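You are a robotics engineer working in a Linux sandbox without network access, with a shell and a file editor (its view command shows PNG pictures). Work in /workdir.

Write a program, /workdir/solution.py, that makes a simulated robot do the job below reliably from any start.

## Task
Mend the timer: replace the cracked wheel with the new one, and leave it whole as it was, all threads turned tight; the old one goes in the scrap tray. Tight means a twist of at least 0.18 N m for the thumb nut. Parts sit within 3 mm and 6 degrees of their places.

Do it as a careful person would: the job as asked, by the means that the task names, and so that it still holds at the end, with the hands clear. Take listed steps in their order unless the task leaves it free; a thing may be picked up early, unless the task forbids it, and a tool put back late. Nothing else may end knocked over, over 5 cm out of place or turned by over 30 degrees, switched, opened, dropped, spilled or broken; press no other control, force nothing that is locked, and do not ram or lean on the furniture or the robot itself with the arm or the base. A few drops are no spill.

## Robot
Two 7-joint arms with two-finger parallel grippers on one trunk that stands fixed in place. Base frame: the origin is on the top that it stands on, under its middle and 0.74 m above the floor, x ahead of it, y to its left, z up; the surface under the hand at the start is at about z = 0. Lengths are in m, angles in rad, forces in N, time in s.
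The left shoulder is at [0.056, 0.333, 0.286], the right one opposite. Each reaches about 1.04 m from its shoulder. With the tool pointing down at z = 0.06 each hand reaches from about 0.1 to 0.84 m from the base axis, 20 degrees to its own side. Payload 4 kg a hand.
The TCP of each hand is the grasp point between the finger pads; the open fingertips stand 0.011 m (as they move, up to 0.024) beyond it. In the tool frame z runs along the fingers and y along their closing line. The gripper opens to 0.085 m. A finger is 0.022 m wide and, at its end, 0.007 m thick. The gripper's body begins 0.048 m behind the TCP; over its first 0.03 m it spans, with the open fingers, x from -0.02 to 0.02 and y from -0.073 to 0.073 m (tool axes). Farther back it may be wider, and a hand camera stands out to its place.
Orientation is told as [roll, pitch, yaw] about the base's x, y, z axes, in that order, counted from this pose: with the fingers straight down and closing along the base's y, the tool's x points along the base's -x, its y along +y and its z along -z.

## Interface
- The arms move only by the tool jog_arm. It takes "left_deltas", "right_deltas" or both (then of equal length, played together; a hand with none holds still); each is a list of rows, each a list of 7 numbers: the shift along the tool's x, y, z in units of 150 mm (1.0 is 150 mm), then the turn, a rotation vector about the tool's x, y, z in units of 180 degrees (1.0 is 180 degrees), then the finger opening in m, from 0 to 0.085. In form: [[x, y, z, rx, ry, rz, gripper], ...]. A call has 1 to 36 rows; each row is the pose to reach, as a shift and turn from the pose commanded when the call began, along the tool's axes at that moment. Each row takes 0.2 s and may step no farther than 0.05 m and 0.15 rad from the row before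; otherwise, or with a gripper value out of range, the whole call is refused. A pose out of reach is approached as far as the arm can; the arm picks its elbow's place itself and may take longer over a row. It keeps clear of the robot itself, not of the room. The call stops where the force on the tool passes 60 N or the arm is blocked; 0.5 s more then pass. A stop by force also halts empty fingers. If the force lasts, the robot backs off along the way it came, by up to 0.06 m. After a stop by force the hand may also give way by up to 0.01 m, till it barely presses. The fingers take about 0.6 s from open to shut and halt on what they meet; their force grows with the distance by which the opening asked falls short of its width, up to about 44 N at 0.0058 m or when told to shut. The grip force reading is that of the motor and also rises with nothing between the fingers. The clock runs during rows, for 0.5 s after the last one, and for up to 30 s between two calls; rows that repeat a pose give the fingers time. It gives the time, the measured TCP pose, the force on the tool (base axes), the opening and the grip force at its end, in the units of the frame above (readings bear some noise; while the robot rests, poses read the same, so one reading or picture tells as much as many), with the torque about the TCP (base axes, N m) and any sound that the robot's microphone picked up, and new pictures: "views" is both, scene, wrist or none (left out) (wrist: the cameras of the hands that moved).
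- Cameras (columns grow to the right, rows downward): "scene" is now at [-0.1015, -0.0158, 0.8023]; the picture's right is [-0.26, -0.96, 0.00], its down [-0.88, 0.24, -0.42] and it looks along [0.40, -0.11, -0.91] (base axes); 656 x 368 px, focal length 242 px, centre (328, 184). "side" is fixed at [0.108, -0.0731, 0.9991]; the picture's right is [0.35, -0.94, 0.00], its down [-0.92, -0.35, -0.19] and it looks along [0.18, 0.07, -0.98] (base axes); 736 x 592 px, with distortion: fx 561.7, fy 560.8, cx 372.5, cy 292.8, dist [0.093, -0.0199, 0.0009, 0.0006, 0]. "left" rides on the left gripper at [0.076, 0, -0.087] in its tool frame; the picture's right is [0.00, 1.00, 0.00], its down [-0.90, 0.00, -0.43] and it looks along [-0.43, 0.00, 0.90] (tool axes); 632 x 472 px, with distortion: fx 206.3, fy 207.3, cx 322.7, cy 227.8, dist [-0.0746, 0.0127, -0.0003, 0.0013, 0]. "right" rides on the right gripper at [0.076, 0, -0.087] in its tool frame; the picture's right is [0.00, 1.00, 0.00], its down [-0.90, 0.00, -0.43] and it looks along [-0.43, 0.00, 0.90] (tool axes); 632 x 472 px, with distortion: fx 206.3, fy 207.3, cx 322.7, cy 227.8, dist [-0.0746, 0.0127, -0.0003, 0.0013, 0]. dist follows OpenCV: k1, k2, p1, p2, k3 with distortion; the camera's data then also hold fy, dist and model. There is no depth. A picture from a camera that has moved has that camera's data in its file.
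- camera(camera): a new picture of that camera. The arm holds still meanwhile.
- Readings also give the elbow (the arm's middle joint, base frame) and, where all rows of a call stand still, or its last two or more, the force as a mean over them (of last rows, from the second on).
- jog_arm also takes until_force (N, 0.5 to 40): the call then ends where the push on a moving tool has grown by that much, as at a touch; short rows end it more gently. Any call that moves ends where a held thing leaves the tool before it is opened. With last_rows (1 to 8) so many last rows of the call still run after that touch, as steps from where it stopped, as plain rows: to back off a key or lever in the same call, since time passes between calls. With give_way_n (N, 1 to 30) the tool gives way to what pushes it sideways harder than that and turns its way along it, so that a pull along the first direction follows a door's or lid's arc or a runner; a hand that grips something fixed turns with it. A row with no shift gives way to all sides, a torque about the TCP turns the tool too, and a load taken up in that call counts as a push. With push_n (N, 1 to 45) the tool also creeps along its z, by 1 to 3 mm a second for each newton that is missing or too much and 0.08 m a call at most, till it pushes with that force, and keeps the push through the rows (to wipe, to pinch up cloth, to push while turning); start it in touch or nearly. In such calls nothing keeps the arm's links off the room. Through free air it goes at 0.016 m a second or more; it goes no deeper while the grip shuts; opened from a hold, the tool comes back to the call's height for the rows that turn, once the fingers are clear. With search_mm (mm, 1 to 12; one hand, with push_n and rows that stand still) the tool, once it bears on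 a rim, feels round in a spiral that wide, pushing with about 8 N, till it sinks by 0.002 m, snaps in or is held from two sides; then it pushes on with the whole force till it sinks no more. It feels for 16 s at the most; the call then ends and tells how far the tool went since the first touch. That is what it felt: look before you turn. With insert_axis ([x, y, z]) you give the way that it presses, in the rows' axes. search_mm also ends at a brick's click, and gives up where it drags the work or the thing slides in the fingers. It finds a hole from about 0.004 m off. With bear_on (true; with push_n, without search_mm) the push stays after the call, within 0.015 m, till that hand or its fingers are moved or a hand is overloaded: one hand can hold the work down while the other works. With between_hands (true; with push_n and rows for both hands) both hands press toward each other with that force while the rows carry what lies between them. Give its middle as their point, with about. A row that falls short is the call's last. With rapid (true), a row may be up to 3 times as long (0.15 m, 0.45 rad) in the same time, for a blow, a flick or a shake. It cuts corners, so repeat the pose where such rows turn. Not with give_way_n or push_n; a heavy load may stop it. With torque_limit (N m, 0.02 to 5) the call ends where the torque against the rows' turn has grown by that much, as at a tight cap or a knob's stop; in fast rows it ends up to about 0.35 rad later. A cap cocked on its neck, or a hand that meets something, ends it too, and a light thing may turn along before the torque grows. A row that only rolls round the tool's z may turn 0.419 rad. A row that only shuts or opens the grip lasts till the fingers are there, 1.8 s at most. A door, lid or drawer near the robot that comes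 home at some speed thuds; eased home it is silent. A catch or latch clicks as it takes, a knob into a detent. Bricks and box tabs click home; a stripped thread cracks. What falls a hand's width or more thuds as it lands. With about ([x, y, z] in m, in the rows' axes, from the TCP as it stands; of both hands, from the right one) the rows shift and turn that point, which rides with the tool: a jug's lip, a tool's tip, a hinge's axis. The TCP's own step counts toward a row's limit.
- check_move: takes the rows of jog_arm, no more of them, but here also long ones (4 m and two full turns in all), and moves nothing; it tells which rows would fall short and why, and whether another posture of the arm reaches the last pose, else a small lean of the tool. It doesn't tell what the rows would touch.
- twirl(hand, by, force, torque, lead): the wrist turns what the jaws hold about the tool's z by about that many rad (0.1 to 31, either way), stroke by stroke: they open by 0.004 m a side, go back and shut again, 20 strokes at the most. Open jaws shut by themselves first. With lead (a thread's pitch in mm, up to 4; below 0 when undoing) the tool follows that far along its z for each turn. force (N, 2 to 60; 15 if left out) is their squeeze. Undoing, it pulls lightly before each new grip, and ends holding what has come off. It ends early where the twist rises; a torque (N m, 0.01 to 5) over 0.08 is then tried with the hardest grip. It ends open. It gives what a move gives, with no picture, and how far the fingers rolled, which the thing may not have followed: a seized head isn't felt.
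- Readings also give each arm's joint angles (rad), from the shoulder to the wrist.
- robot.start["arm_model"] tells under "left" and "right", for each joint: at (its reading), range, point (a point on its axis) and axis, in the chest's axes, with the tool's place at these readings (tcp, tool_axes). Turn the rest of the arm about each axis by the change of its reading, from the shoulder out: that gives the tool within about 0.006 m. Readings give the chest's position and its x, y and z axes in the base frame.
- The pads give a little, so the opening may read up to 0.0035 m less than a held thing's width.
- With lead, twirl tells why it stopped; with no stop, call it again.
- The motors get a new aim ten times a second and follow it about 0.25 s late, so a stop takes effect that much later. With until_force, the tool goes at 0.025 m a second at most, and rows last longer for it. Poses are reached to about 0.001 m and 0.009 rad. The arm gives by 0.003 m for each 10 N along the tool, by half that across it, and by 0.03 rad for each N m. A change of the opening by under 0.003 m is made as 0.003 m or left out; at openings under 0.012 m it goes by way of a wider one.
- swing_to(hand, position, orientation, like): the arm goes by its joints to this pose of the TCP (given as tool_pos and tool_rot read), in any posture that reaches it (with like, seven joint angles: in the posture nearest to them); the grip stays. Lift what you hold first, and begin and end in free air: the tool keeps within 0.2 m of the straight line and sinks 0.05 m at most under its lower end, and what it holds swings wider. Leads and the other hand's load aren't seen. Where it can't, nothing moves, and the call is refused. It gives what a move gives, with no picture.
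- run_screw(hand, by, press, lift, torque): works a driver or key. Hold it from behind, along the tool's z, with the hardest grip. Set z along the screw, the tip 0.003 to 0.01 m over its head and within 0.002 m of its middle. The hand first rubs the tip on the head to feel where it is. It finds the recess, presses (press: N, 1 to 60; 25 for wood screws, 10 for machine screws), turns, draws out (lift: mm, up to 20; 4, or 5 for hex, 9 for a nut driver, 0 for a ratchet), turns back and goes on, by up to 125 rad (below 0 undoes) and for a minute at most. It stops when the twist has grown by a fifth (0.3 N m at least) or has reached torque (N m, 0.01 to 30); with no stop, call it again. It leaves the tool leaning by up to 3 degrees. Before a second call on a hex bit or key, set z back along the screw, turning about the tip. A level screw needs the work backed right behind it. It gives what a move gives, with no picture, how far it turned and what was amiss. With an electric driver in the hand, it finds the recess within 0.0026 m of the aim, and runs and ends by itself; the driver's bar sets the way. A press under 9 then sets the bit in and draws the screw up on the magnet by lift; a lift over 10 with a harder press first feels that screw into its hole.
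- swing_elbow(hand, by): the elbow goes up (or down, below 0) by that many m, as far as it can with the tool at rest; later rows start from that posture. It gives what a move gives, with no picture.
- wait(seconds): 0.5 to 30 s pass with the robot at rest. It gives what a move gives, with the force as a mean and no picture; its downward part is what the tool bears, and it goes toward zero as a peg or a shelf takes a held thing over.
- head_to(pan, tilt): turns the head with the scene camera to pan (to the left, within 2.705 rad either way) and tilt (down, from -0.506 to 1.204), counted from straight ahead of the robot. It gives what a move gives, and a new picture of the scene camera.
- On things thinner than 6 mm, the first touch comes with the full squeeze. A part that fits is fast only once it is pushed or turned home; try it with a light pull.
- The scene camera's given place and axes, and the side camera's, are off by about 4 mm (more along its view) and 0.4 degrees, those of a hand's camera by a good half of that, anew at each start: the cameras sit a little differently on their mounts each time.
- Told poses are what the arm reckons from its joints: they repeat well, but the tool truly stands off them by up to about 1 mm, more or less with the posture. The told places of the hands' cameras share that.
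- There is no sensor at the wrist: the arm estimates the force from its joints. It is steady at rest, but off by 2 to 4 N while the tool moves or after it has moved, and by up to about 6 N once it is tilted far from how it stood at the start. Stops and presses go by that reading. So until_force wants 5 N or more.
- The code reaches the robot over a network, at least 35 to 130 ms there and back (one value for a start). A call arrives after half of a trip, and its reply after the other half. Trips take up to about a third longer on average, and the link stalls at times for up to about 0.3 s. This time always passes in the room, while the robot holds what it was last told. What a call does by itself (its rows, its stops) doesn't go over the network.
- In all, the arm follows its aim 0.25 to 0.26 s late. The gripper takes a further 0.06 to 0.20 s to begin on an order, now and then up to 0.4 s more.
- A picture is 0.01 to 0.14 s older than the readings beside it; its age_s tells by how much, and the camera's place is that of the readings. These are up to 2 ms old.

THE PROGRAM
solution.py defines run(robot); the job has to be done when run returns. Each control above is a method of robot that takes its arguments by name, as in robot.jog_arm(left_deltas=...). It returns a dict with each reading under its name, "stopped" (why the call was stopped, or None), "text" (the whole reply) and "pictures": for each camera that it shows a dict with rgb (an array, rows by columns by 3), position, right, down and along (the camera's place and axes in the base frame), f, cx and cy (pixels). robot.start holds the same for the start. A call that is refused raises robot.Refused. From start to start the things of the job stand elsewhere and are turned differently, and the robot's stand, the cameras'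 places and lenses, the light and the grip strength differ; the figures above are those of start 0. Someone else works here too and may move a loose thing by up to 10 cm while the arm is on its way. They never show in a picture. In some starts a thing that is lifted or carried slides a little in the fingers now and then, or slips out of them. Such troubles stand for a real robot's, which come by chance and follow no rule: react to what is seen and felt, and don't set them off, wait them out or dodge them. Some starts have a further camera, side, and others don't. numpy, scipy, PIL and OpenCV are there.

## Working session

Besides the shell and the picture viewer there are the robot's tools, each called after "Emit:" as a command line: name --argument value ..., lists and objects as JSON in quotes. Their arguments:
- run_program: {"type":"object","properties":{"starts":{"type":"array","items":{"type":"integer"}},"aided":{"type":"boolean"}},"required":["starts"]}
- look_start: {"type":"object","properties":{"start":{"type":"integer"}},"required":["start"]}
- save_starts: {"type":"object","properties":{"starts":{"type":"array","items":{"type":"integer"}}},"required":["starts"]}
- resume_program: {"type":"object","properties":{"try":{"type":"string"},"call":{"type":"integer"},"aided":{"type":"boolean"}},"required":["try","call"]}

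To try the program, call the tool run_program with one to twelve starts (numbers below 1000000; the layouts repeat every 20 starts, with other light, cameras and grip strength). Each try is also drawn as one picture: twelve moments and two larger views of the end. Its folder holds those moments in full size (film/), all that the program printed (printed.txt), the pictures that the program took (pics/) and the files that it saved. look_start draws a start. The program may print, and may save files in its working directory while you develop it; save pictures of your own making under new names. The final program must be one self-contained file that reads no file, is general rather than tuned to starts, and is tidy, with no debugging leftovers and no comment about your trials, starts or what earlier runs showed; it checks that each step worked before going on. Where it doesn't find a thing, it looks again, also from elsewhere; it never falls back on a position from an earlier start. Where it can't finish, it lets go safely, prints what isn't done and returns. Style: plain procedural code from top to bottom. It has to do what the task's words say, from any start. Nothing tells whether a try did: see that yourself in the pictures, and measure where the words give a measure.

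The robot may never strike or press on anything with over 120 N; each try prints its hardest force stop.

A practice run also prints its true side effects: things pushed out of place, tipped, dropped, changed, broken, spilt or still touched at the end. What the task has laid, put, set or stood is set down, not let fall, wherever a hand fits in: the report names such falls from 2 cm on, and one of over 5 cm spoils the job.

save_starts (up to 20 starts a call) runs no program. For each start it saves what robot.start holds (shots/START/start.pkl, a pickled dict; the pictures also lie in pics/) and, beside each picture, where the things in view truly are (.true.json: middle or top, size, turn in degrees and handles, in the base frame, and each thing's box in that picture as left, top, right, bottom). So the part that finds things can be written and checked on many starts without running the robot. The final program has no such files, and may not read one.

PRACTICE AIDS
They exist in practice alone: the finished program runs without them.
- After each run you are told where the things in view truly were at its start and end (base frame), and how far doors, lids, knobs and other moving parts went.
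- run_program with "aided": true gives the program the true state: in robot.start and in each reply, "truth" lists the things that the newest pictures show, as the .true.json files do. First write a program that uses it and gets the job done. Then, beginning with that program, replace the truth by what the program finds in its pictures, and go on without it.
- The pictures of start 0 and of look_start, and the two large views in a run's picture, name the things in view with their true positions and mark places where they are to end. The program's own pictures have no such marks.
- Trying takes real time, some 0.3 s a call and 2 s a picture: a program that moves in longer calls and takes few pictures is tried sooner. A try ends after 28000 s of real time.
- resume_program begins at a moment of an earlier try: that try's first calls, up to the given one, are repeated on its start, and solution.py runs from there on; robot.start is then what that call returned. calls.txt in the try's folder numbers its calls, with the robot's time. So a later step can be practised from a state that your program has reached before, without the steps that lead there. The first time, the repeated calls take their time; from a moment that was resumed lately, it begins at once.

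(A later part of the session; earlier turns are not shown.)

```bash
cd /workdir && sed -n 1,480p dev/main.py
```

```text
"""Mend the token timer: swap its cracked wheel for the new one and close it up again.

The right hand does the work, guided by its own camera. The left hand only holds the timer
down while the knob is pulled off. Lengths are in m, yaws in degrees. In the timer's own
frame y runs along the bridge and x points from the lettering to the display.
"""
import cv2
import numpy as np
from scipy.ndimage import binary_closing, binary_fill_holes, binary_opening, gaussian_filter1d
from scipy.optimize import least_squares
from scipy.spatial.transform import Rotation

DOWN = np.diag([-1.0, 1.0, -1.0])       # tool axes with the fingers straight down, at yaw 0
UP = np.array([0.0, 0.0, 1.0])
OPEN = 0.085
CARRY = 0.11                            # TCP height at which a held part clears the timer
OVERVIEW = 0.32                         # TCP height from which the whole work area is in view
REST = {"left": (0.35, 0.6, 0.33), "right": (0.42, -0.15, 0.33)}
POSTURE = {"left": (-1.55, 0.86, -1.8, 1.5, 0.86, 1.8, 3.0),    # elbows out, play in the wrists
           "right": (0.16, 0.25, -0.39, 1.52, 0.1, 1.39, 2.58)}
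BASE = {"left": np.array([0.06, 0.33, 0.0]), "right": np.array([0.06, -0.33, 0.0])}
MAST = np.array([0.04, 0.0, 0.0])
KEEP_OFF = {"left": 0.17, "right": 0.255}       # the upright right hand gets no nearer to a base
REACH = 0.69                            # and no farther from its own
AREA, AREA_HALF, CELL = np.array([0.3, 0.0, 0.0]), np.array([0.3, 0.5]), 0.002
TABLE_COLOUR = np.array([120, 150, 118], np.float32)

TIP = (-30.0, 55.0)                     # the hand's leans before and after tipping a part over
BODY = np.array([(x, y, z) for xs, half, z in (((-0.02, 0.02), 0.07, -0.05), ((0.095,), 0.025, -0.075),
                                               ((-0.045, 0.045), 0.04, -0.15), ((-0.045, 0.045), 0.04, -0.25))
                 for x in xs for y in (-half, 0, half)])    # gripper, camera and wrist in tool axes

STUD = 0.08                             # from the arbor to each stud
STROKE = (40.0, -200.0)                 # the yaws between which the wrist turns a nut
LEAD = 0.001 * (STROKE[0] - STROKE[1]) / 360
TIGHT = 0.32                            # N m, well over the least twist that counts as tight
MARKS = ((0.048, 0.065, 0.035), (0.048, -0.065, 0.036))     # display and terminal block
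MARK_HALF = np.array([0.013, 0.028])
BLOCKS = (((0.0, 0.0, 0.026), (0.065, 0.1)),                # chassis: middle of the top, half sizes
          *((mark, MARK_HALF) for mark in MARKS),
          *(((0.0, along, 0.045), (0.018, 0.018)) for along in (-0.046, 0.046)),        # gears
          *(((0.0, along, 0.067), (0.005, 0.005)) for along in (-STUD, 0.0, STUD)))     # pins
TRAY_SIZE, TRAY_RIM, TRAY_FLOOR = np.array([0.13, 0.11]), 0.03, 0.004

# size: length and width; narrow: least width from above, however it lies; seat: height of the
# underside in the timer; hold: TCP over the underside in a grip; entry: underside's height over
# the seat where it meets its pin; slack: its height there when just set on; yaw: the hand's yaw
# at the seat; rings: (place along the part, radius) of its round edges.
NUT = dict(colour="yellow", size=(0.0255, 0.0255), narrow=0.014, height=0.014, seat=0.054,
           hold=0.027, entry=0.013, slack=0.0065, yaw=STROKE[0], rings=((0.0, 0.01255),))
KNOB = dict(colour="black", size=(0.0344, 0.0344), narrow=0.021, height=0.021, seat=0.055,
            hold=0.027, entry=0.012, slack=0.0015, yaw=55.0, rings=((0.0, 0.0171),))
BRIDGE = dict(colour="blue", size=(0.19, 0.04), narrow=0.03, height=0.008, seat=0.046,
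              hold=0.0245, entry=0.021, slack=0.0, yaw=-90.0, rings=((STUD, 0.0042), (-STUD, 0.0042)))
WHEEL = dict(size=(0.052, 0.052), narrow=0.014, height=0.014, seat=0.03,
             hold=0.024, entry=0.037, slack=0.0, yaw=-90.0, rings=((0.0, 0.0256),))

S = {}                                  # what the program knows at the moment


class Trouble(Exception):
    """A step did not work out."""


# ---------------------------------------------------------------- frames

def spin(yaw):
    return Rotation.from_euler("z", yaw, degrees=True).as_matrix()


def heading(vector):
    return np.degrees(np.arctan2(vector[1], vector[0]))


def wrap(angle, middle, period):
    return (angle - middle + period / 2) % period + middle - period / 2


def at_height(point, z):
    return np.array([point[0], point[1], z])


def apart(a, b):
    return np.hypot(a[0] - b[0], a[1] - b[1])


def on_timer(x, y, z):
    return S["timer"] + spin(S["timer yaw"]) @ [x, y, z]


def seat_of(part):
    return on_timer(0, part["along"], part["seat"])


def within_reach(point):
    """The nearest point that the upright right hand reaches without crowding an arm's base."""
    point, high = np.array(point, float), max(point[2] - CARRY, 0)
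    for base, least, most in ((BASE["left"], KEEP_OFF["left"], np.inf),
                              (BASE["right"], KEEP_OFF["right"] + 0.6 * high, REACH - 0.27 * high)):
        distance = apart(point, base)
        point += at_height(point - base, 0) * (np.clip(distance, least, most) / distance - 1)
    return point


def easy_yaw(point):
    """The yaw nearest to 0 that leaves the right wrist some play at this point."""
    return min(0, heading(point - BASE["right"]) - 40)


# ---------------------------------------------------------------- moving

def call(control, **arguments):
    S["now"] = getattr(S["robot"], control)(**arguments)
    return S["now"]


def measured(hand="right"):
    turn = Rotation.from_euler("xyz", S["now"][hand + "_tool_rot"]).as_matrix()
    return np.array(S["now"][hand + "_tool_pos"], float), turn @ DOWN


def tcp():
    return measured()[0]


def aim():
    return S["aim"]["right"][0]


def hand_yaw():
    """The right hand's yaw, in the turn that its last joint stands in."""
    wrist = np.degrees(S["now"]["right_joint angles"][6] - 1.7)
    return wrap(heading(S["aim"]["right"][1][:, 1]) - 90, wrist, 360)


def push(hand="right"):
    return S["now"][hand + "_contact_force"][2]


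def heard(sound):
    return any("heard" in line and sound in line for line in S["now"]["text"].splitlines())


def play(hand, rows, goal, **guards):
    """Play the rows. Tell whether a guard stopped them; any other stop is trouble."""
    reply = call("jog_arm", **{hand + "_deltas": np.array(rows, float).tolist()}, **guards)
    short = "out of reach" in reply["text"]
    S["aim"][hand] = measured(hand) if reply["stopped"] or short else goal
    S["grip"][hand] = rows[-1][6]
    part = S["held"]
    if part and ("left the tool" in (reply["stopped"] or "") or reply["right_width"] < 0.6 * S["width"]):
        S["held"], part["at"] = None, at_height(tcp(), 0)
        raise Trouble(f"the {part['name']} slipped out of the fingers")
    if reply["stopped"] and not guards:
        raise Trouble(f"the {hand} arm was stopped: {reply['stopped']}")
    position, axes = measured(hand)
    if short and (np.linalg.norm(position - goal[0]) > 0.003 or np.linalg.norm(axes - goal[1]) > 0.1):
        raise Trouble(f"the {hand} arm does not reach")
    return bool(reply["stopped"])


def move(hand, position, axes, grip=None, step=0.03, rest=0, **guards):
    """Move a hand along a straight line, then repeat the last row rest times."""
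    position = np.array(position, float)
    grip = S["grip"][hand] if grip is None else grip
    start, start_axes = S["aim"][hand]
    shift = start_axes.T @ (position - start)
    turn = Rotation.from_matrix(start_axes.T @ axes).as_rotvec()
    count = max(np.linalg.norm(shift) / step, np.linalg.norm(turn) / 0.14)
    count = int(np.clip(np.ceil(count), 1, 36 - rest))
    shares = np.minimum(np.arange(1, count + rest + 1) / count, 1)
    rows = [[*(shift * share / 0.15), *(turn * share / np.pi), grip] for share in shares]
    return play(hand, rows, (position, axes), **guards)


def go(position, yaw=None, grip=None, **options):
    """Move the right hand with its fingers down."""
    yaw = hand_yaw() if yaw is None else yaw
    if abs(yaw - hand_yaw()) > 170:
        go((aim() + position) / 2, (hand_yaw() + yaw) / 2, grip)
    return move("right", position, spin(yaw) @ S["lean"] @ DOWN, grip, **options)


def lean_for(point, yaw):
    """From now on lean the right hand so that its wrist stays within reach at this point."""
    shift = spin(-yaw) @ (within_reach(point) - point)
    S["lean"] = Rotation.from_rotvec(np.cross(UP, shift) / 0.3).as_matrix()


def pitch(angle):
    """A lean about the fingers' closing line; above 0 the wrist goes ahead and the camera up."""
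    return Rotation.from_euler("y", angle, degrees=True).as_matrix()


def roll(yaw, grip, rise=0.0, step=20.0, **guards):
    """Set the fingers, then turn the right hand about its own axis."""
    angle = yaw - hand_yaw()
    count = int(max(1, np.ceil(abs(angle) / step)))
    rows = [[0, 0, -rise * share / 0.15, 0, 0, -angle * share / 180, grip]
            for share in np.arange(count + 1) / count]
    goal = aim() + rise * UP, spin(angle) @ S["aim"]["right"][1]
    return play("right", rows, goal, **guards)


def lower(z, step=0.005):
    """Feel straight down to the height z. Tell whether something was met on the way."""
    target, yaw = at_height(aim(), z), hand_yaw()
    touched = np.inf
    while go(target, yaw, step=step, until_force=6):
        if touched - tcp()[2] < 0.0007:
            return True
        touched, step = tcp()[2], 0.0015
    return False


def line_up(position, yaw):
    """Come down to position; the last short steps take out what the arm stands off its aim."""
    go(at_height(position, aim()[2]), yaw)
    if lower(position[2] + 0.006):
        raise Trouble("something is in the way of the hand")
    for above in (0.004, 0.002, 0.0):
        S["aim"]["right"] = (aim() + tcp()) / 2, S["aim"]["right"][1]
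        go(position + above * UP, yaw)
        note("line_up", (tcp() - position) * 1e3)  #D


def rise():
    if aim()[2] < CARRY - 0.001:
        go(at_height(aim(), CARRY), step=0.012)


def gap_for(part):
    return part["size"][1] + 0.012


def closing_drop(gap):
    """How much farther the fingertips reach when shut than at this opening."""
    return 0.057 - np.sqrt(0.057 ** 2 - (gap / 2 - 0.005) ** 2)


# ---------------------------------------------------------------- pictures

def remount(picture, error):
    """Correct a picture's camera pose by a shift and a turn given in its own axes."""
    axes = np.column_stack([picture["right"], picture["down"], picture["along"]])
    right, down, along = (axes @ Rotation.from_rotvec(error[3:]).as_matrix()).T
    position = picture["position"] + axes @ error[:3]
    return dict(picture, position=position, right=right, down=down, along=along)


def with_colours(picture):
    """Add a mask for each colour, with the table top as the white balance."""
    rgb = np.asarray(picture["rgb"], np.float32)
    greenish = (rgb @ [-1, 1.8, -1] > 0) & (rgb[..., 1] > 60)
    gain = TABLE_COLOUR / np.median(rgb[greenish], axis=0) if greenish.any() else np.float32(1)
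    balanced = cv2.GaussianBlur(rgb, (0, 0), 0.7) * gain
    red, green, blue = cv2.split(balanced)
    hue, sat, value = cv2.split(cv2.cvtColor(balanced, cv2.COLOR_RGB2HSV))
    table = (np.maximum(red, blue) < 0.865 * green) & (green > 50)
    masks = dict(table=table, view=np.ones_like(table),
                 yellow=(abs(hue - 49) < 15) & (sat > 0.3) & (value > 60),
                 orange=(abs(hue - 24) < 9) & (sat > 0.38) & (value > 70),
                 red=((hue < 14) | (hue > 345)) & (sat > 0.4) & (value > 50),
                 blue=(abs(hue - 212) < 20) & (sat > 0.27) & (value > 60),
                 black=(value < 85) & ~table & ((sat < 0.5) | (value < 40)))
    for name, limit in (("dark", 105), ("grey", 140)):          # black, where it mirrors the light
        masks[name] = masks["black"] | (value < limit) & ~table & (sat < 0.25)
    return dict(picture, rgb=rgb, **{name: mask.astype(np.float32) for name, mask in masks.items()})


def look():
    picture = S["robot"].camera(camera="right")["pictures"]["right"]
    return with_colours(remount(picture, S["mount"]))


def project(picture, points):
    ray = np.asarray(points) - picture["position"]
    depth = np.maximum(ray @ picture["along"], 1e-3)
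    x, y = ray @ picture["right"] / depth, ray @ picture["down"] / depth
    k1, k2, p1, p2, k3 = picture.get("dist", np.zeros(5))
    r2 = x * x + y * y
    scale = 1 + r2 * (k1 + r2 * (k2 + r2 * k3))
    column = (x * scale + 2 * p1 * x * y + p2 * (r2 + 2 * x * x)) * picture["f"]
    row = (y * scale + p1 * (r2 + 2 * y * y) + 2 * p2 * x * y) * picture.get("fy", picture["f"])
    return np.stack([column + picture["cx"], row + picture["cy"]], -1)


def sample(picture, layer, points):
    pixels = np.clip(project(picture, points), -9, 9999).astype(np.float32)
    return cv2.remap(picture[layer], pixels[..., 0], pixels[..., 1], cv2.INTER_CUBIC)


def level_grid(centre, half, cell, yaw=0.0):
    """Points of a level grid round centre; its rows follow x and its columns y."""
    x, y = (np.arange(-round(h / cell), round(h / cell) + 1) * cell for h in half)
    grid = np.stack(np.meshgrid(x, y, [0.0], indexing="ij"), -1)[:, :, 0]
    return centre + grid @ spin(yaw).T


def peak(scores):
    """The best score, and its offset in cells from the middle of the array."""
    index = np.array(np.unravel_index(scores.argmax(), scores.shape))
    offset = index - (np.array(scores.shape) - 1) / 2
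    for axis, line in enumerate((scores[:, index[1]], scores[index[0]])):
        if 0 < index[axis] < len(line) - 1:
            before, best, after = line[index[axis] - 1:index[axis] + 2]
            offset[axis] += (before - after) / (2 * (before - 2 * best + after) - 1e-9)
    return scores.max(), np.append(offset, 0.0)


def on_level(picture, point, z):
    """Where the camera's ray through the point meets the height z."""
    ray = point - picture["position"]
    return picture["position"] + ray * (z - picture["position"][2]) / ray[2]


def blobs(picture, colour, z, least, most):
    """Patches of a colour whose length and width, taken at height z, lie between least and most.

    A thing that stands alone on the table is taken with its whole outline, glints included.
    A black one is also told from the shadows that it touches by its breadth.
    """
    grid = level_grid(at_height(AREA, z), AREA_HALF, CELL)
    coloured, table = (sample(picture, layer, grid) > 0.5 for layer in (colour, "table"))
    shades = sample(picture, "rgb", grid).max(axis=2)
    filled = binary_fill_holes(binary_closing(coloured, disc(5)))
    masks = [binary_opening(~table, disc(3)), binary_opening(filled, disc(0.6 * least[1] / CELL))]
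    if colour == "black":
        dark, grey = (sample(picture, layer, grid) > 0.5 for layer in ("dark", "grey"))
        masks += [binary_opening(mask, disc(1.1 * least[0] / CELL)) for mask in (coloured, dark)]
        coloured = grey
    found = []
    for mask in masks:
        for outline in cv2.findContours(mask.astype(np.uint8), cv2.RETR_LIST, cv2.CHAIN_APPROX_NONE)[0]:
            corners = cv2.boxPoints(cv2.minAreaRect(outline))[:, ::-1].astype(float) * CELL
            sides = sorted((corners[1] - corners[0], corners[2] - corners[1]), key=np.linalg.norm)[::-1]
            size, at = np.linalg.norm(sides, axis=1) + CELL, grid[0, 0] + [*corners.mean(axis=0), 0]
            if any(size < least) or any(size > most) or any(apart(at, blob["at"]) < 0.015 for blob in found):
                continue
            inside = cv2.fillConvexPoly(np.zeros(mask.shape, np.uint8), cv2.convexHull(outline), 1)
            near, far = (cv2.dilate(inside, disc(cells)) for cells in (7, 13))
            if mask[inside > 0].mean() > 0.7 and coloured[inside > 0].mean() > 0.3:
                found.append(dict(at=at, yaw=heading(sides[0]), size=size, shade=shades[inside > 0].mean(),
                                  on_table=table[far > near].mean() > 0.4))
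    return found


def disc(cells):
    return cv2.getStructuringElement(cv2.MORPH_ELLIPSE, (max(int(cells) // 2 * 2 + 1, 3),) * 2)


def patches(picture, part, z, most=1.6):
    """Patches that may be the part, lying any way up with its middle at height z."""
    size = np.array(part["size"])
    return blobs(picture, part["colour"], z, [0.75 * size[0], 0.8 * part["narrow"]], most * size)


def trays(picture):
    return blobs(picture, "red", TRAY_RIM, 0.77 * TRAY_SIZE, 1.33 * TRAY_SIZE)


def find_ring(picture, guess, radius, span):
    """The middle of the level circle near guess that has the strongest edge."""
    cell = 0.0003
    image = sample(picture, "rgb", level_grid(guess, [radius + span + 3 * cell] * 2, cell))
    gx, gy = np.gradient(cv2.GaussianBlur(image, (0, 0), 1.0), axis=(0, 1))
    edges = np.dstack([(gx * gx).sum(2), 2 * (gx * gy).sum(2), (gy * gy).sum(2)])
    strength = np.sqrt(edges[..., 0] + edges[..., 2])
    edges /= (1 + strength * (1 + strength / 20))[..., None]
    x, y, _ = np.moveaxis(level_grid(np.zeros(3), [radius + 3 * cell] * 2, cell), -1, 0)
    r = np.hypot(x, y) + 1e-9
    ring = np.dstack([x * x, x * y, y * y]) * (np.exp(-0.5 * ((r - radius) / cell) ** 2) / r ** 2)[..., None]
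    scores = cv2.matchTemplate(edges.astype(np.float32), ring.astype(np.float32), cv2.TM_CCORR)
    return guess + peak(scores)[1] * cell


def fit_ring(picture, guess, radius, span, wall=0.0):
    """Fit a level circle to the edge near guess. Give its middle, or None if it fits badly.

    With wall, the side that faces the camera is looked for that much lower, at the foot.
    """
    centre = find_ring(picture, np.array(guess, float), radius, span)
    angles = np.linspace(0, 2 * np.pi, 120, endpoint=False)
    outward = np.column_stack([np.cos(angles), np.sin(angles), 0 * angles])
    design = np.column_stack([outward[:, :2], np.ones(len(angles))])
    across = np.linspace(-0.0012, 0.0012, 31)
    fitted = radius
    for _ in range(3):
        foot = np.outer(outward @ (centre - picture["position"]) < -radius, wall * UP)
        points = (centre - foot)[:, None] + outward[:, None] * (fitted + across)[:, None]
        slope = gaussian_filter1d(sample(picture, "rgb", points), 2, axis=1, order=1, mode="nearest")
        slope = np.linalg.norm(gaussian_filter1d(slope, 1.5, axis=0, mode="wrap"), axis=2)
        crest = np.maximum(slope - 0.7 * slope.max(axis=1, keepdims=True), 1e-9)
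        edge = crest @ across / crest.sum(axis=1)
        weights = np.ones(len(angles))
        for _ in range(6):
            change = np.linalg.lstsq(design * weights[:, None], edge * weights, rcond=None)[0]
            misfit = edge - design @ change
            weights = 1 / np.sqrt(1 + (misfit / 0.0002) ** 2)
        centre, fitted = centre + [change[0], change[1], 0], fitted + change[2]
    note("ring", centre, "r", round(fitted * 1e3, 2), "of", radius * 1e3, "misfit", round(np.median(abs(misfit)) * 1e3, 2))  #D
    if np.median(abs(misfit)) < 0.00035 and abs(fitted - radius) < 0.0012:
        return centre
    return None


def fit_rings(picture, part, at, yaw, span):
    """The part's round edges in a picture, for its underside at about at."""
    wall = part["height"] if part["colour"] == "black" else 0.0
    return [fit_ring(picture, at + spin(yaw) @ [along, 0, part["height"]], radius, span, wall)
            for along, radius in part["rings"]]


def triangulate(pictures, points):
    """The point nearest to the rays from each picture's camera through its point."""
    matrix, vector = np.zeros((3, 3)), np.zeros(3)
    for picture, point in zip(pictures, points):
        ray = point - picture["position"]
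        across = np.eye(3) - np.outer(ray, ray) / (ray @ ray)
        matrix, vector = matrix + across, vector + across @ point
    return np.linalg.solve(matrix, vector)


def line_direction(picture, centre):
    """The yaw of the two dark lines on a wheel's face."""
    grid = level_grid(centre, (0.023, 0.023), 0.0005)
    offsets = (grid - centre)[..., :2]
    face = abs(np.linalg.norm(offsets, axis=2) - 0.016) < 0.007
    red = sample(picture, "rgb", grid)[face, 0]
    dark = np.maximum(0.85 * np.median(red) - red, 0)
    moments = (offsets[face].T * dark) @ offsets[face]
    return heading(np.linalg.eigh(moments)[1][:, 0])


# ---------------------------------------------------------------- the timer

def overviews(first):
    """Look down on the table from over first, then from other places, and map its free top."""
    for x, y in (first[:2] + [0.05, 0], (0.35, 0.0), (0.4, -0.15), (0.33, 0.18), (0.25, 0.05)):
        rise()
        go(within_reach([np.clip(x, 0.25, 0.38), np.clip(y, -0.12, 0.18), OVERVIEW]), 0, OPEN, rest=1)
        picture = look()
        grid = level_grid(AREA, AREA_HALF, CELL)
        table = cv2.medianBlur((sample(picture, "table", grid) > 0.5).astype(np.uint8), 5)
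        S["free"] = np.where(sample(picture, "view", grid) > 0.99, table, S.get("free", table))
        yield picture


def timer_in(picture):
    """The timer's middle and yaw: two nuts, the right way apart, with the blue bridge between."""
    nuts = [blob["at"] for blob in patches(picture, NUT, 0.064)]
    for a in nuts:
        for b in nuts:
            if b[1] > a[1] and abs(apart(a, b) - 2 * STUD) < 0.012:
                between = at_height(a, 0.054) + np.outer([0.2, 0.25, 0.3, 0.7, 0.75, 0.8], b - a)
                if sample(picture, "blue", between[None]).mean() > 0.6:
                    return at_height((a + b) / 2, 0), heading(b - a) - 90
    return None


def calibrate(pictures):
    """Fit the timer's pose and the camera's mounting error to views of the two nuts."""
    top = NUT["seat"] + NUT["height"]

    def misfit(values):
        pose, error = values[:3] / 1000, values[3:] / 1000
        misses = [project(remount(picture, error),
                          at_height(pose, top) + spin(np.degrees(pose[2])) @ [0, along, 0]) - pixel
                  for picture, along, pixel in sightings]
        return np.concatenate([np.ravel(misses) / 0.3, values[3:] / 4])

    values = np.array([*S["timer"][:2], np.radians(S["timer yaw"]), 0, 0, 0, 0, 0, 0]) * 1000
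    for span, drop in ((0.009, 0), (0.004, 0), (0.002, 1)):
        sightings = []
        for picture in pictures:
            corrected = remount(picture, values[3:] / 1000)
            for along in (-STUD, STUD):
                centre = fit_ring(corrected, on_timer(0, along, top), NUT["rings"][0][1], span)
                if centre is not None:
                    sightings.append((picture, along, project(corrected, centre)))
```

```bash
cd /workdir && sed -n 480,960p dev/main.py
```

```text
                    sightings.append((picture, along, project(corrected, centre)))
        if len(sightings) < 6:
            raise Trouble("the nuts are not seen well enough to measure the timer")
        fit = least_squares(misfit, values, loss="soft_l1", f_scale=2.0)
        values = fit.x
        S["timer"], S["timer yaw"] = at_height(values / 1000, 0), np.degrees(values[2] / 1000)
    note("calibrated", len(sightings), values, "rms px", fit.fun[:-6].std() * 0.3)  #D
    if fit.fun[:-6].std() > 2.5:
        raise Trouble("the views of the timer do not agree")
    S["mount"] = values[3:] / 1000


def view_timer():
    rise()
    go(on_timer(0.045, 0, CARRY + 0.01), np.clip(S["timer yaw"], -60, 55), rest=1)
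    return look()


def study_timer():
    """Find the whole timer, measure it from four sides and keep a picture to know it by."""
    S["mount"] = np.zeros(6)
    for picture in overviews(AREA):
        pose = timer_in(picture)
        if pose:
            S["timer"], S["timer yaw"] = pose
            break
    else:
        raise Trouble("the timer is not in sight")
    pictures = []
    for yaw in (-180, -125, -55, 0):
        go(within_reach(S["timer"] + spin(yaw) @ [0.035, 0, 0.14]), yaw, rest=1)
        pictures.append(look())
    calibrate(pictures)
    picture = view_timer()
    for along in (-STUD, STUD):
        place = on_timer(0, along, NUT["seat"])
        centre, = fit_rings(picture, NUT, place, 0, 0.004)
        if centre is None or apart(centre, place) > 0.001:
            raise Trouble("the timer moved while it was measured")
    S["marks"] = [sample(picture, "rgb", level_grid(on_timer(*mark), MARK_HALF, 0.0004, S["timer yaw"]))
                  for mark in MARKS]
    S["back"] = sample(picture, "rgb", level_grid(on_timer(MARKS[0][0], 0, MARKS[0][2]),
                                                  (0.016, 0.096), CELL, S["timer yaw"]))


def mark_shifts(picture):
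    """How far display and terminal block lie from where they should; None if they are not there."""
    shifts = []
    for mark, template in zip(MARKS, S["marks"]):
        image = sample(picture, "rgb", level_grid(on_timer(*mark), MARK_HALF + 0.01, 0.0004, S["timer yaw"]))
        score, offset = peak(cv2.matchTemplate(image, template, cv2.TM_CCOEFF_NORMED))
        note("mark", round(float(score), 3), offset * 0.4)  #D
        if score < 0.7:
            return None
        shifts.append(offset * 0.0004)
    return shifts


def seek_timer():
    """Find the timer anew by its display and terminal block."""
    for picture in overviews(S["timer"]):
        matches = []
        for yaw in S["timer yaw"] + np.arange(-45, 46, 3):
            image = sample(picture, "rgb", level_grid(on_timer(0, 0, MARKS[0][2]), (0.22, 0.26), CELL, yaw))
            score, offset = peak(cv2.matchTemplate(image, S["back"], cv2.TM_CCOEFF_NORMED))
            matches.append((score, yaw, offset * CELL - [MARKS[0][0], 0, 0]))
        score, yaw, offset = max(matches, key=lambda match: match[0])
        if score > 0.6:
            S["timer"], S["timer yaw"] = S["timer"] + spin(yaw) @ offset, yaw
            return
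    raise Trouble("the timer is not in sight")


def check_timer():
    """Bring the timer's pose up to date from close by. Give the last picture."""
    for _ in range(4):
        picture = view_timer()
        shifts = mark_shifts(picture)
        if shifts is None:
            if S["held"]:
                raise Trouble("the timer is not where it was")
            seek_timer()
            continue
        turn = (shifts[1][0] - shifts[0][0]) / (MARKS[0][1] - MARKS[1][1])
        shift = np.mean(shifts, axis=0) - [0, turn * MARKS[0][0], 0]
        S["timer"], S["timer yaw"] = on_timer(*shift), S["timer yaw"] + np.degrees(turn)
        note("timer", S["timer"], round(S["timer yaw"], 2))  #D
        if np.abs(shifts).max() < 0.002:
            return picture
    raise Trouble("the timer's place could not be made sure of")


# ---------------------------------------------------------------- loose parts

def room(points, free=None):
    """The distance from each point to the nearest thing on the table."""
    free = cv2.copyMakeBorder(S["free"] if free is None else free, 1, 1, 1, 1, cv2.BORDER_CONSTANT)
    distance = cv2.distanceTransform(free, cv2.DIST_L2, 5) * CELL
    cells = np.round((np.asarray(points)[..., :2] - AREA[:2] + AREA_HALF) / CELL).astype(int) + 1
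    cells = np.clip(cells, 0, np.array(free.shape) - 1)
    return distance[cells[..., 0], cells[..., 1]]


def mark_table(at, radius, value, free):
    cell = np.round((at[:2] - AREA[:2] + AREA_HALF) / CELL).astype(int)
    return cv2.circle(free, (int(cell[1]), int(cell[0])), int(radius / CELL), value, -1)


def mark_part(part, at, yaw, value, free):
    reach = max(part["size"][0] - part["size"][1], 0) / 2
    for along in np.linspace(-reach, reach, 9):
        mark_table(at + spin(yaw) @ [along, 0, 0], part["size"][1] / 2 + 0.009, value, free)
    return free


def crowding(positions, axes):
    """How much room the hand's body lacks at each of these TCP positions."""
    over_parts = mark_table(S["tray"]["at"], 0.1, 1, S["free"].copy())
    for part in S["parts"]:
        if part["at"] is not None:
            mark_part(part, part["at"], part["turn"], 1, over_parts)
    over_chassis = mark_table(S["timer"], 0.14, 1, over_parts.copy())
    over_bridge = over_chassis.copy()
    mark_part(BRIDGE, S["timer"], S["timer yaw"] + 90, 0, over_chassis)
    points = np.asarray(positions)[..., None, :] + BODY @ axes.T
    rooms = np.select([points[..., 2] < 0.042, points[..., 2] < 0.085],
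                      [room(points), room(points, over_chassis)], room(points, over_bridge))
    mast = np.hypot(np.maximum(points[..., 0] - MAST[0], 0), points[..., 1])
    return np.maximum(0.015 - rooms, 0).sum(axis=-1) + 5 * np.maximum(0.05 - mast, 0).sum(axis=-1)


def open_spots():
    """Places in easy reach whose way from the timer keeps off anything as large as the leaflet."""
    spots = level_grid(AREA, (0.14, 0.32), 0.01).reshape(-1, 3)
    right, left = (np.linalg.norm(spots - BASE[hand], axis=1) for hand in ("right", "left"))
    spots = spots[(right > KEEP_OFF["right"] + 0.01) & (right < REACH - 0.02) & (left > KEEP_OFF["left"] + 0.02)]
    ways = S["timer"] + np.linspace(0.3, 1, 12)[:, None, None] * (spots - S["timer"])
    not_large = cv2.distanceTransform(1 - S["free"], cv2.DIST_L2, 5) * CELL < 0.095
    clear = room(ways, not_large.astype(np.uint8)).min(axis=0)
    return spots[clear >= min(0.095 + 0.05, np.percentile(clear, 80))]


def free_spot(part):
    """A place and a hand's yaw for laying the part down near the timer with room all round."""
    free, bridge, spots = S["free"].copy(), S["bridge"], open_spots()
    if part is not bridge and bridge["at"] is None:
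        mark_part(bridge, *free_spot(bridge), 0, free)
    if part["at"] is not None and not over_timer(part["at"]):
        mark_part(part, part["at"], part["turn"], 1, free)
    distance = np.linalg.norm(spots - on_timer(0, part["along"], 0), axis=1)
    distance += 3 * np.maximum(np.linalg.norm(spots - BASE["right"], axis=1) - (REACH - 0.11), 0)
    options = []
    for yaw in (-90, -135, -45, 0) if part is bridge else (-90,):
        reach = max(part["size"][0] / 2 - 0.02, 0)
        ends = [room(spots + spin(yaw) @ [share * reach, 0, 0], free) + 0.015 for share in (-1, -0.5, 0.5, 1)]
        clear = np.min([room(spots, free), *ends], axis=0)
        cost = distance + 20 * np.maximum(0.062 - clear, 0) + 10 * (clear < 0.04) + 0.1 * (yaw != -90)
        options.append((cost.min(), spots[cost.argmin()], yaw))
    _, spot, yaw = min(options, key=lambda option: option[0])
    return spot, wrap(yaw, easy_yaw(spot) - 70, 180) if part is bridge else easy_yaw(spot)


def tipping_spot(part):
    """A place and a yaw at which the hand has room to lean to either side of the arm."""
    free, spots = mark_part(part, part["at"], 0, 1, S["free"].copy()), open_spots()
    outward, clear = spots - BASE["right"], room(spots, free)
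    radius, bearing = np.linalg.norm(outward, axis=1), np.degrees(np.arctan2(outward[:, 1], outward[:, 0]))
    options = []
    for yaw in range(-90, -10, 10):
        lack = sum(crowding(spots + part["hold"] * UP, spin(yaw) @ pitch(angle) @ DOWN) for angle in TIP)
        wrists = spots + spin(yaw) @ pitch(TIP[0]) @ (0.25 * UP)
        unfit = ((abs(bearing - 100 - yaw) > 12) | (abs(radius - 0.44) > 0.12) | (clear < 0.04)
                 | (wrists[:, 0] < 0.15) & (wrists[:, 1] > 0))
        cost = 5 * lack + np.maximum(0.08 - clear, 0) + 100 * unfit
        options.append((cost.min(), spots[cost.argmin()], yaw))
    cost, spot, yaw = min(options, key=lambda option: option[0])
    note("tipping spot", cost, spot, yaw)  #D
    if cost > 100:
        raise Trouble(f"there is no room to turn the {part['name']} over")
    return spot, yaw


def within(points, centre, yaw, half):
    return np.all(abs((points - centre) @ spin(yaw))[..., :2] < half, axis=-1)


def over_timer(point):
    return within(point, S["timer"], S["timer yaw"], (0.07, 0.105))


def pose_of(part):
    return (seat_of(part), S["timer yaw"] + 90) if part["at"] is None else (part["at"], part["turn"])


def heights(points, but):
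    """How high the timer, the tray's rim and all parts but one stand at each point."""
    blocks = [(on_timer(*top), S["timer yaw"], half) for top, half in BLOCKS]
    for part in S["parts"]:
        if part is not but:
            at, turn = pose_of(part)
            blocks.append((at + part["height"] * UP, turn, np.array(part["size"]) / 2))
    outer, inner = (within(points, S["tray"]["at"], S["tray"]["yaw"], TRAY_SIZE / 2 - wall) for wall in (0, 0.007))
    return np.max([TRAY_RIM * (outer & ~inner)] + [within(points, *block) * block[0][2] for block in blocks], axis=0)


def best_grip(part, choices):
    """Of the (yaw, offset, cost) choices, the grip that leaves the hand the most room.

    Give its yaw, its offset along the part, and how high the fingertips are kept over the
    part's underside. A grip that has come to nothing counts as hindered.
    """
    free = mark_part(part, part["at"], part["turn"], 1, S["free"].copy())
    floor = max(part["at"][2] - 0.012 * (part is S["bridge"]), 0)
    fingers = np.array([(x, side * (part["size"][1] / 2 + y), 0)
                        for x in (-0.012, -0.004, 0.004, 0.012) for y in (0.003, 0.009, 0.016) for side in (-1, 1)])
    rated = []
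    for yaw, offset, cost in choices:
        grip = part["at"] + spin(yaw) @ [offset, 0, 0]
        tips = grip + fingers @ spin(yaw).T
        tries = sum(apart(grip, at) < 0.012 and abs(wrap(yaw - turn, 0, 180)) < 25 for at, turn in S["tried"])
        hindered = max(heights(tips, part).max() - floor, 0) + 0.01 * tries
        cost += (10 * hindered + 8 * np.maximum(0.02 - room(tips, free), 0).mean()
                 + crowding(grip + part["hold"] * UP, spin(yaw) @ DOWN) + 5 * apart(within_reach(grip), grip))
        rated.append((cost, yaw, offset, hindered))
    note("best grip", np.round(min(rated), 3))  #D
    return min(rated)[1:]


def strange_patches(picture, part, z, most=1.6):
    """The patches that may be the part and are not known to be something else."""
    known = [pose_of(other)[0] + other["height"] / 2 * UP
             for other in S["parts"] if other is not part and other["colour"] == part["colour"]]
    known += [on_timer(*MARKS[0])] if part["colour"] == "black" else []
    return [blob for blob in patches(picture, part, z, most)
            if all(apart(on_level(picture, blob["at"], point[2]), point) > 0.016 for point in known)]


def seek(part):
    """Find a loose part from above. Give the yaw of its patch.

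    A patch amid the table top is taken at once. One on or beside the timer or the tray, which
    may be a shadow, is taken when no view shows a better one.
    """
    last, middle, found = part["at"], part["height"] / 2, []
    for picture in overviews(last):
        for blob in strange_patches(picture, part, middle):
            at, raised = at_height(blob["at"], 0), on_level(picture, blob["at"], 0.04 + middle) - middle * UP
            if blob["on_table"] and apart(at, MAST) > 0.07:
                found.append((apart(at, last), at, blob["yaw"]))
            elif apart(at, S["timer"]) < 0.16 or apart(at, S["tray"]["at"]) < 0.09:
                doubt = 1 + blob["shade"] / 100 + 50 * max(0.9 * part["size"][1] - blob["size"][1], 0)
                found.append((apart(at, last) + doubt, raised if over_timer(raised) else at, blob["yaw"]))
        if any(doubt < 1 for doubt, _, _ in found):
            break
    if not found:
        raise Trouble(f"the {part['name']} is not in sight")
    _, part["at"], yaw = min(found, key=lambda sighting: sighting[0])
    return yaw


def opposite_views(at, across=None):
    """Two close pictures from opposite sides of a point, if need be across a given yaw."""
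    view = within_reach([max(at[0], 0.15), at[1], CARRY])
    side = easy_yaw(view) + (0, 0, 40, -35)[S["failures"] % 4]
    if across is not None:
        side = np.clip(wrap(across + 90, side, 180), -60, side + 50)
    pictures = []
    for yaw in sorted((side - 180, side), key=lambda yaw: abs(yaw - hand_yaw())):
        go(view, yaw, OPEN, rest=1)
        pictures.append(look())
    return pictures


def rough_pose(pictures, part, at):
    """The middle of the part's underside and its yaw, from its patches near at; else None."""
    seen = []
    for picture in pictures:
        found = [blob for blob in strange_patches(picture, part, at[2] + part["height"] / 2, 2.0)
                 if apart(blob["at"], at) < 0.06]
        if not found:
            return None
        seen.append(min(found, key=lambda blob: apart(blob["at"], at)))
    at = triangulate(pictures, [blob["at"] for blob in seen]) - part["height"] / 2 * UP
    note("rough", at, [(round(blob["yaw"]), blob["size"]) for blob in seen])  #D
    return at, seen[0]["yaw"] + wrap(seen[1]["yaw"] - seen[0]["yaw"], 0, 180) / 2


def exact_pose(pictures, part, at, turn):
    """The same from the part's round edges; None if it does not lie level near at."""
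    for span in (0.005, 0.002):
        rings = [fit_rings(picture, part, at, turn, span) for picture in pictures]
        if any(centre is None for centres in rings for centre in centres):
            return None
        centres = [triangulate(pictures, pair) for pair in zip(*rings)]
        at = np.mean(centres, axis=0) - part["height"] * UP
        if len(centres) == 2:
            turn = heading(centres[0] - centres[1])
    if part["colour"] == "orange":
        turn = line_direction(pictures[-1], at + part["height"] * UP)
    note("measured", part["name"], at, round(turn, 1))  #D
    return at, turn


def edge_yaw(part, at):
    """The yaw of the axis of a round part that stands on its edge, seen from above; else None."""
    yaw = easy_yaw(at)
    go(within_reach(at_height(at, CARRY) + spin(yaw) @ [0.076, 0, 0]), yaw, OPEN, rest=1)
    found = patches(look(), part, part["size"][0] * 0.6)
    note("from above", [(blob["at"], round(blob["yaw"]), blob["size"]) for blob in found if apart(blob["at"], at) < 0.03])  #D
    for blob in found:
        if apart(blob["at"], at) < 0.02 and blob["size"][1] < 0.82 * part["size"][1]:
            return blob["yaw"] + 90
    return None


def dark_share(pictures, part, inner, outer):
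    """The share of a ring on the part's upper face that is much darker than that face."""
    top, half = part["at"] + part["height"] * UP, 0.4 * part["size"][1]
    grid = level_grid(top, (half, half), 0.0005)
    radius = np.linalg.norm(grid - top, axis=2)
    reds = [sample(picture, "rgb", grid)[..., 0] for picture in pictures]
    return max(np.mean(red[(radius >= inner) & (radius < outer)] < 0.6 * np.median(red[radius < half]) - 3)
               for red in reds)


def upside_down(pictures, part):
    """Upside down, the knob shows its bore, and the new wheel does not show its two lines."""
    if S.pop("force flip", False): return True  #D
    note("dark", part["name"], dark_share(pictures, part, 0.0, 0.004), dark_share(pictures, part, 0.009, 0.02) if part["size"][1] > 0.05 else "")  #D
    if part["colour"] == "black":
        return dark_share(pictures, part, 0.0, 0.004) > 0.5
    return part["colour"] == "orange" and dark_share(pictures, part, 0.009, 0.02) < 0.02


def height_on_pin(part):
    """How far a part on its pin stands over its seat; None if it is not seen there."""
    seat, turn = seat_of(part), S["timer yaw"] + 90
    if part is S["bridge"]:
        pose = rough_pose(opposite_views(seat, turn), part, seat)
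        pose = pose if pose and abs(wrap(pose[1] - turn, 0, 180)) < 4 else None
    else:
        pose = exact_pose(opposite_views(seat), part, seat + part["slack"] / 3 * UP, turn)
    if pose and apart(pose[0], seat) < 0.005 and -0.004 < pose[0][2] - seat[2] < part["slack"] + 0.004:
        part["turn"] = pose[1]
        return pose[0][2] - seat[2]
    return None


def find_tray():
    """Find the scrap tray from above."""
    for picture in overviews(S["tray"].get("at", S["timer"])):
        found = [blob for blob in trays(picture) if blob["on_table"]]
        if found:
            S["tray"] = found[0]
            note("tray", S["tray"])  #D
            return
    raise Trouble("the scrap tray is not in sight")


# ---------------------------------------------------------------- holding

def check_grip(part):
    if abs(S["now"]["right_width"] - part["size"][1]) > 0.004:
        raise Trouble(f"the fingers did not close on the {part['name']}")


def close_on(part):
    go(aim(), grip=0.0)
    check_grip(part)


def take(part, offset=0.0):
    """From now on watch that the part stays in the fingers, which hold it offset from its middle."""
    S["held"], S["width"], S["offset"] = part, S["now"]["right_width"], offset


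def reach_for(part, at, yaw):
    """Bring the open fingers down round a part whose underside is at at."""
    rise()
    go(at_height(at, CARRY), yaw, gap_for(part))
    line_up(at + part["hold"] * UP, yaw)


def let_go():
    S["held"] = None
    if S["grip"]["right"] < 0.01:
        go(aim(), grip=min(S["now"]["right_width"] + 0.012, OPEN))
    rise()
    S["lean"] = np.eye(3)


def locate(part):
    """Find and measure a loose part, and tell how it lies. On its pin it no longer counts as loose."""
    if apart(part["at"], seat_of(part)) < 0.02 and height_on_pin(part) is not None:
        part["at"] = None
        return "on its pin"
    yaw = seek(part)
    pictures = opposite_views(part["at"], yaw if part is S["bridge"] else None)
    rough = rough_pose(pictures, part, part["at"])
    if rough is None or not -0.012 < rough[0][2] < 0.08:
        raise Trouble(f"the {part['name']} is not where it was seen")
    exact = exact_pose(pictures, part, *rough)
    at, turn = exact or rough
    if part["colour"] in ("blue", "orange"):
        part["turn"] = turn
    on_table = rough[0][2] < part["size"][1] / 2 + 0.01 and part is not S["bridge"] and not over_timer(at)
    part["at"] = at_height(at, 0.0 if on_table else max(at[2], 0.0))
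    if on_table and (exact is None or rough[0][2] > 0.002):
        axis = edge_yaw(part, rough[0])
        if axis is not None:
            part["at"], part["turn"] = at_height(rough[0], 0), axis
            return "on edge"
    if exact is None or abs(at[2]) > 0.006 or apart(within_reach(at), at) > 0.008:
        return "awkwardly"
    part["at"] = at_height(at, 0)
    return "upside down" if upside_down(pictures, part) else "flat" if at[2] < 0.003 else "awkwardly"


def grab(part, yaw, offset=0.0):
    """Pick up a part whose place is only roughly known, feeling the way down and up."""
    gap, along = gap_for(part) + 0.004, spin(yaw) @ S["lean"] @ DOWN[:, 2]
    target = part["at"] + spin(yaw) @ [offset, 0, part["hold"] - 0.002] - 0.012 * at_height(along, 0)
    target[2] -= 0.012 * (part is S["bridge"])
    S["tried"].append((target, yaw))
    go(at_height(target, CARRY + 0.01), yaw, gap)
    if lower(target[2] + 0.008) or lower(target[2], 0.002):
        go(aim() + (closing_drop(gap) + 0.0005) * UP)
    go(aim(), grip=0.0)
    if not min(part["narrow"], part["size"][1]) - 0.003 < S["now"]["right_width"] < part["size"][1] + 0.008:
        raise Trouble(f"the fingers did not close on the {part['name']}")
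    take(part, offset)
    part["skew"] = yaw - part["turn"]
    if go(aim() + 0.03 * UP, step=0.005, until_force=10):
        lower(target[2])
        let_go()
        raise Trouble(f"the {part['name']} is caught on something")
    S["tried"].clear()
    go(at_height(aim(), CARRY + 0.03))


def drag_clear(part):
    """Slide a part away from what it lies against, with the shut fingertips pressed on it."""
    at = part["at"]
    turns = part["turn"] + np.array([-90, 90]) if part is S["bridge"] else range(0, 360, 30)
    around = level_grid(at, [part["size"][1] / 2 + 0.016] * 2, 0.004)
    way = min((spin(turn) @ [0.03, 0, 0] for turn in turns),
              key=lambda way: 10 * heights(around + way, part).mean() - room(at + way))
    yaw = wrap(heading(way), easy_yaw(at) - 70, 180)
    lean_for(at, yaw)
    go(at_height(at, CARRY), yaw, 0.0)
    if not lower(part["hold"] - 0.002, 0.003):
        raise Trouble(f"the {part['name']} is not where it was seen")
    go(aim() - 0.001 * UP)
    go(aim() + way, step=0.004)
    S["tried"].clear()
    let_go()


def tip_over(part, spot, yaw):
    """Set the held part down with the hand leaning, so that it comes to lie on its next side."""
    go(at_height(spot, aim()[2]), yaw)
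    S["lean"] = pitch(TIP[1])
    put_down(part, spot, yaw)
    go(aim())


def stand_on_edge(part):
    """Tip the held part onto its edge: the first half of turning it over."""
    spot, yaw = tipping_spot(part)
    put_down(part, spot, yaw)
    S["lean"] = pitch(TIP[0])
    grab(part, yaw)
    tip_over(part, spot, yaw)


def lay_out(part, lies):
    """Bring a part that does not lie flat and free a step nearer to that."""
    at, easy = part["at"], easy_yaw(part["at"])
    if part is S["bridge"]:
        choices = [(wrap(part["turn"], easy - 70, 180), offset, abs(offset) / 4)
                   for offset in np.linspace(-0.08, 0.08, 17)]
```

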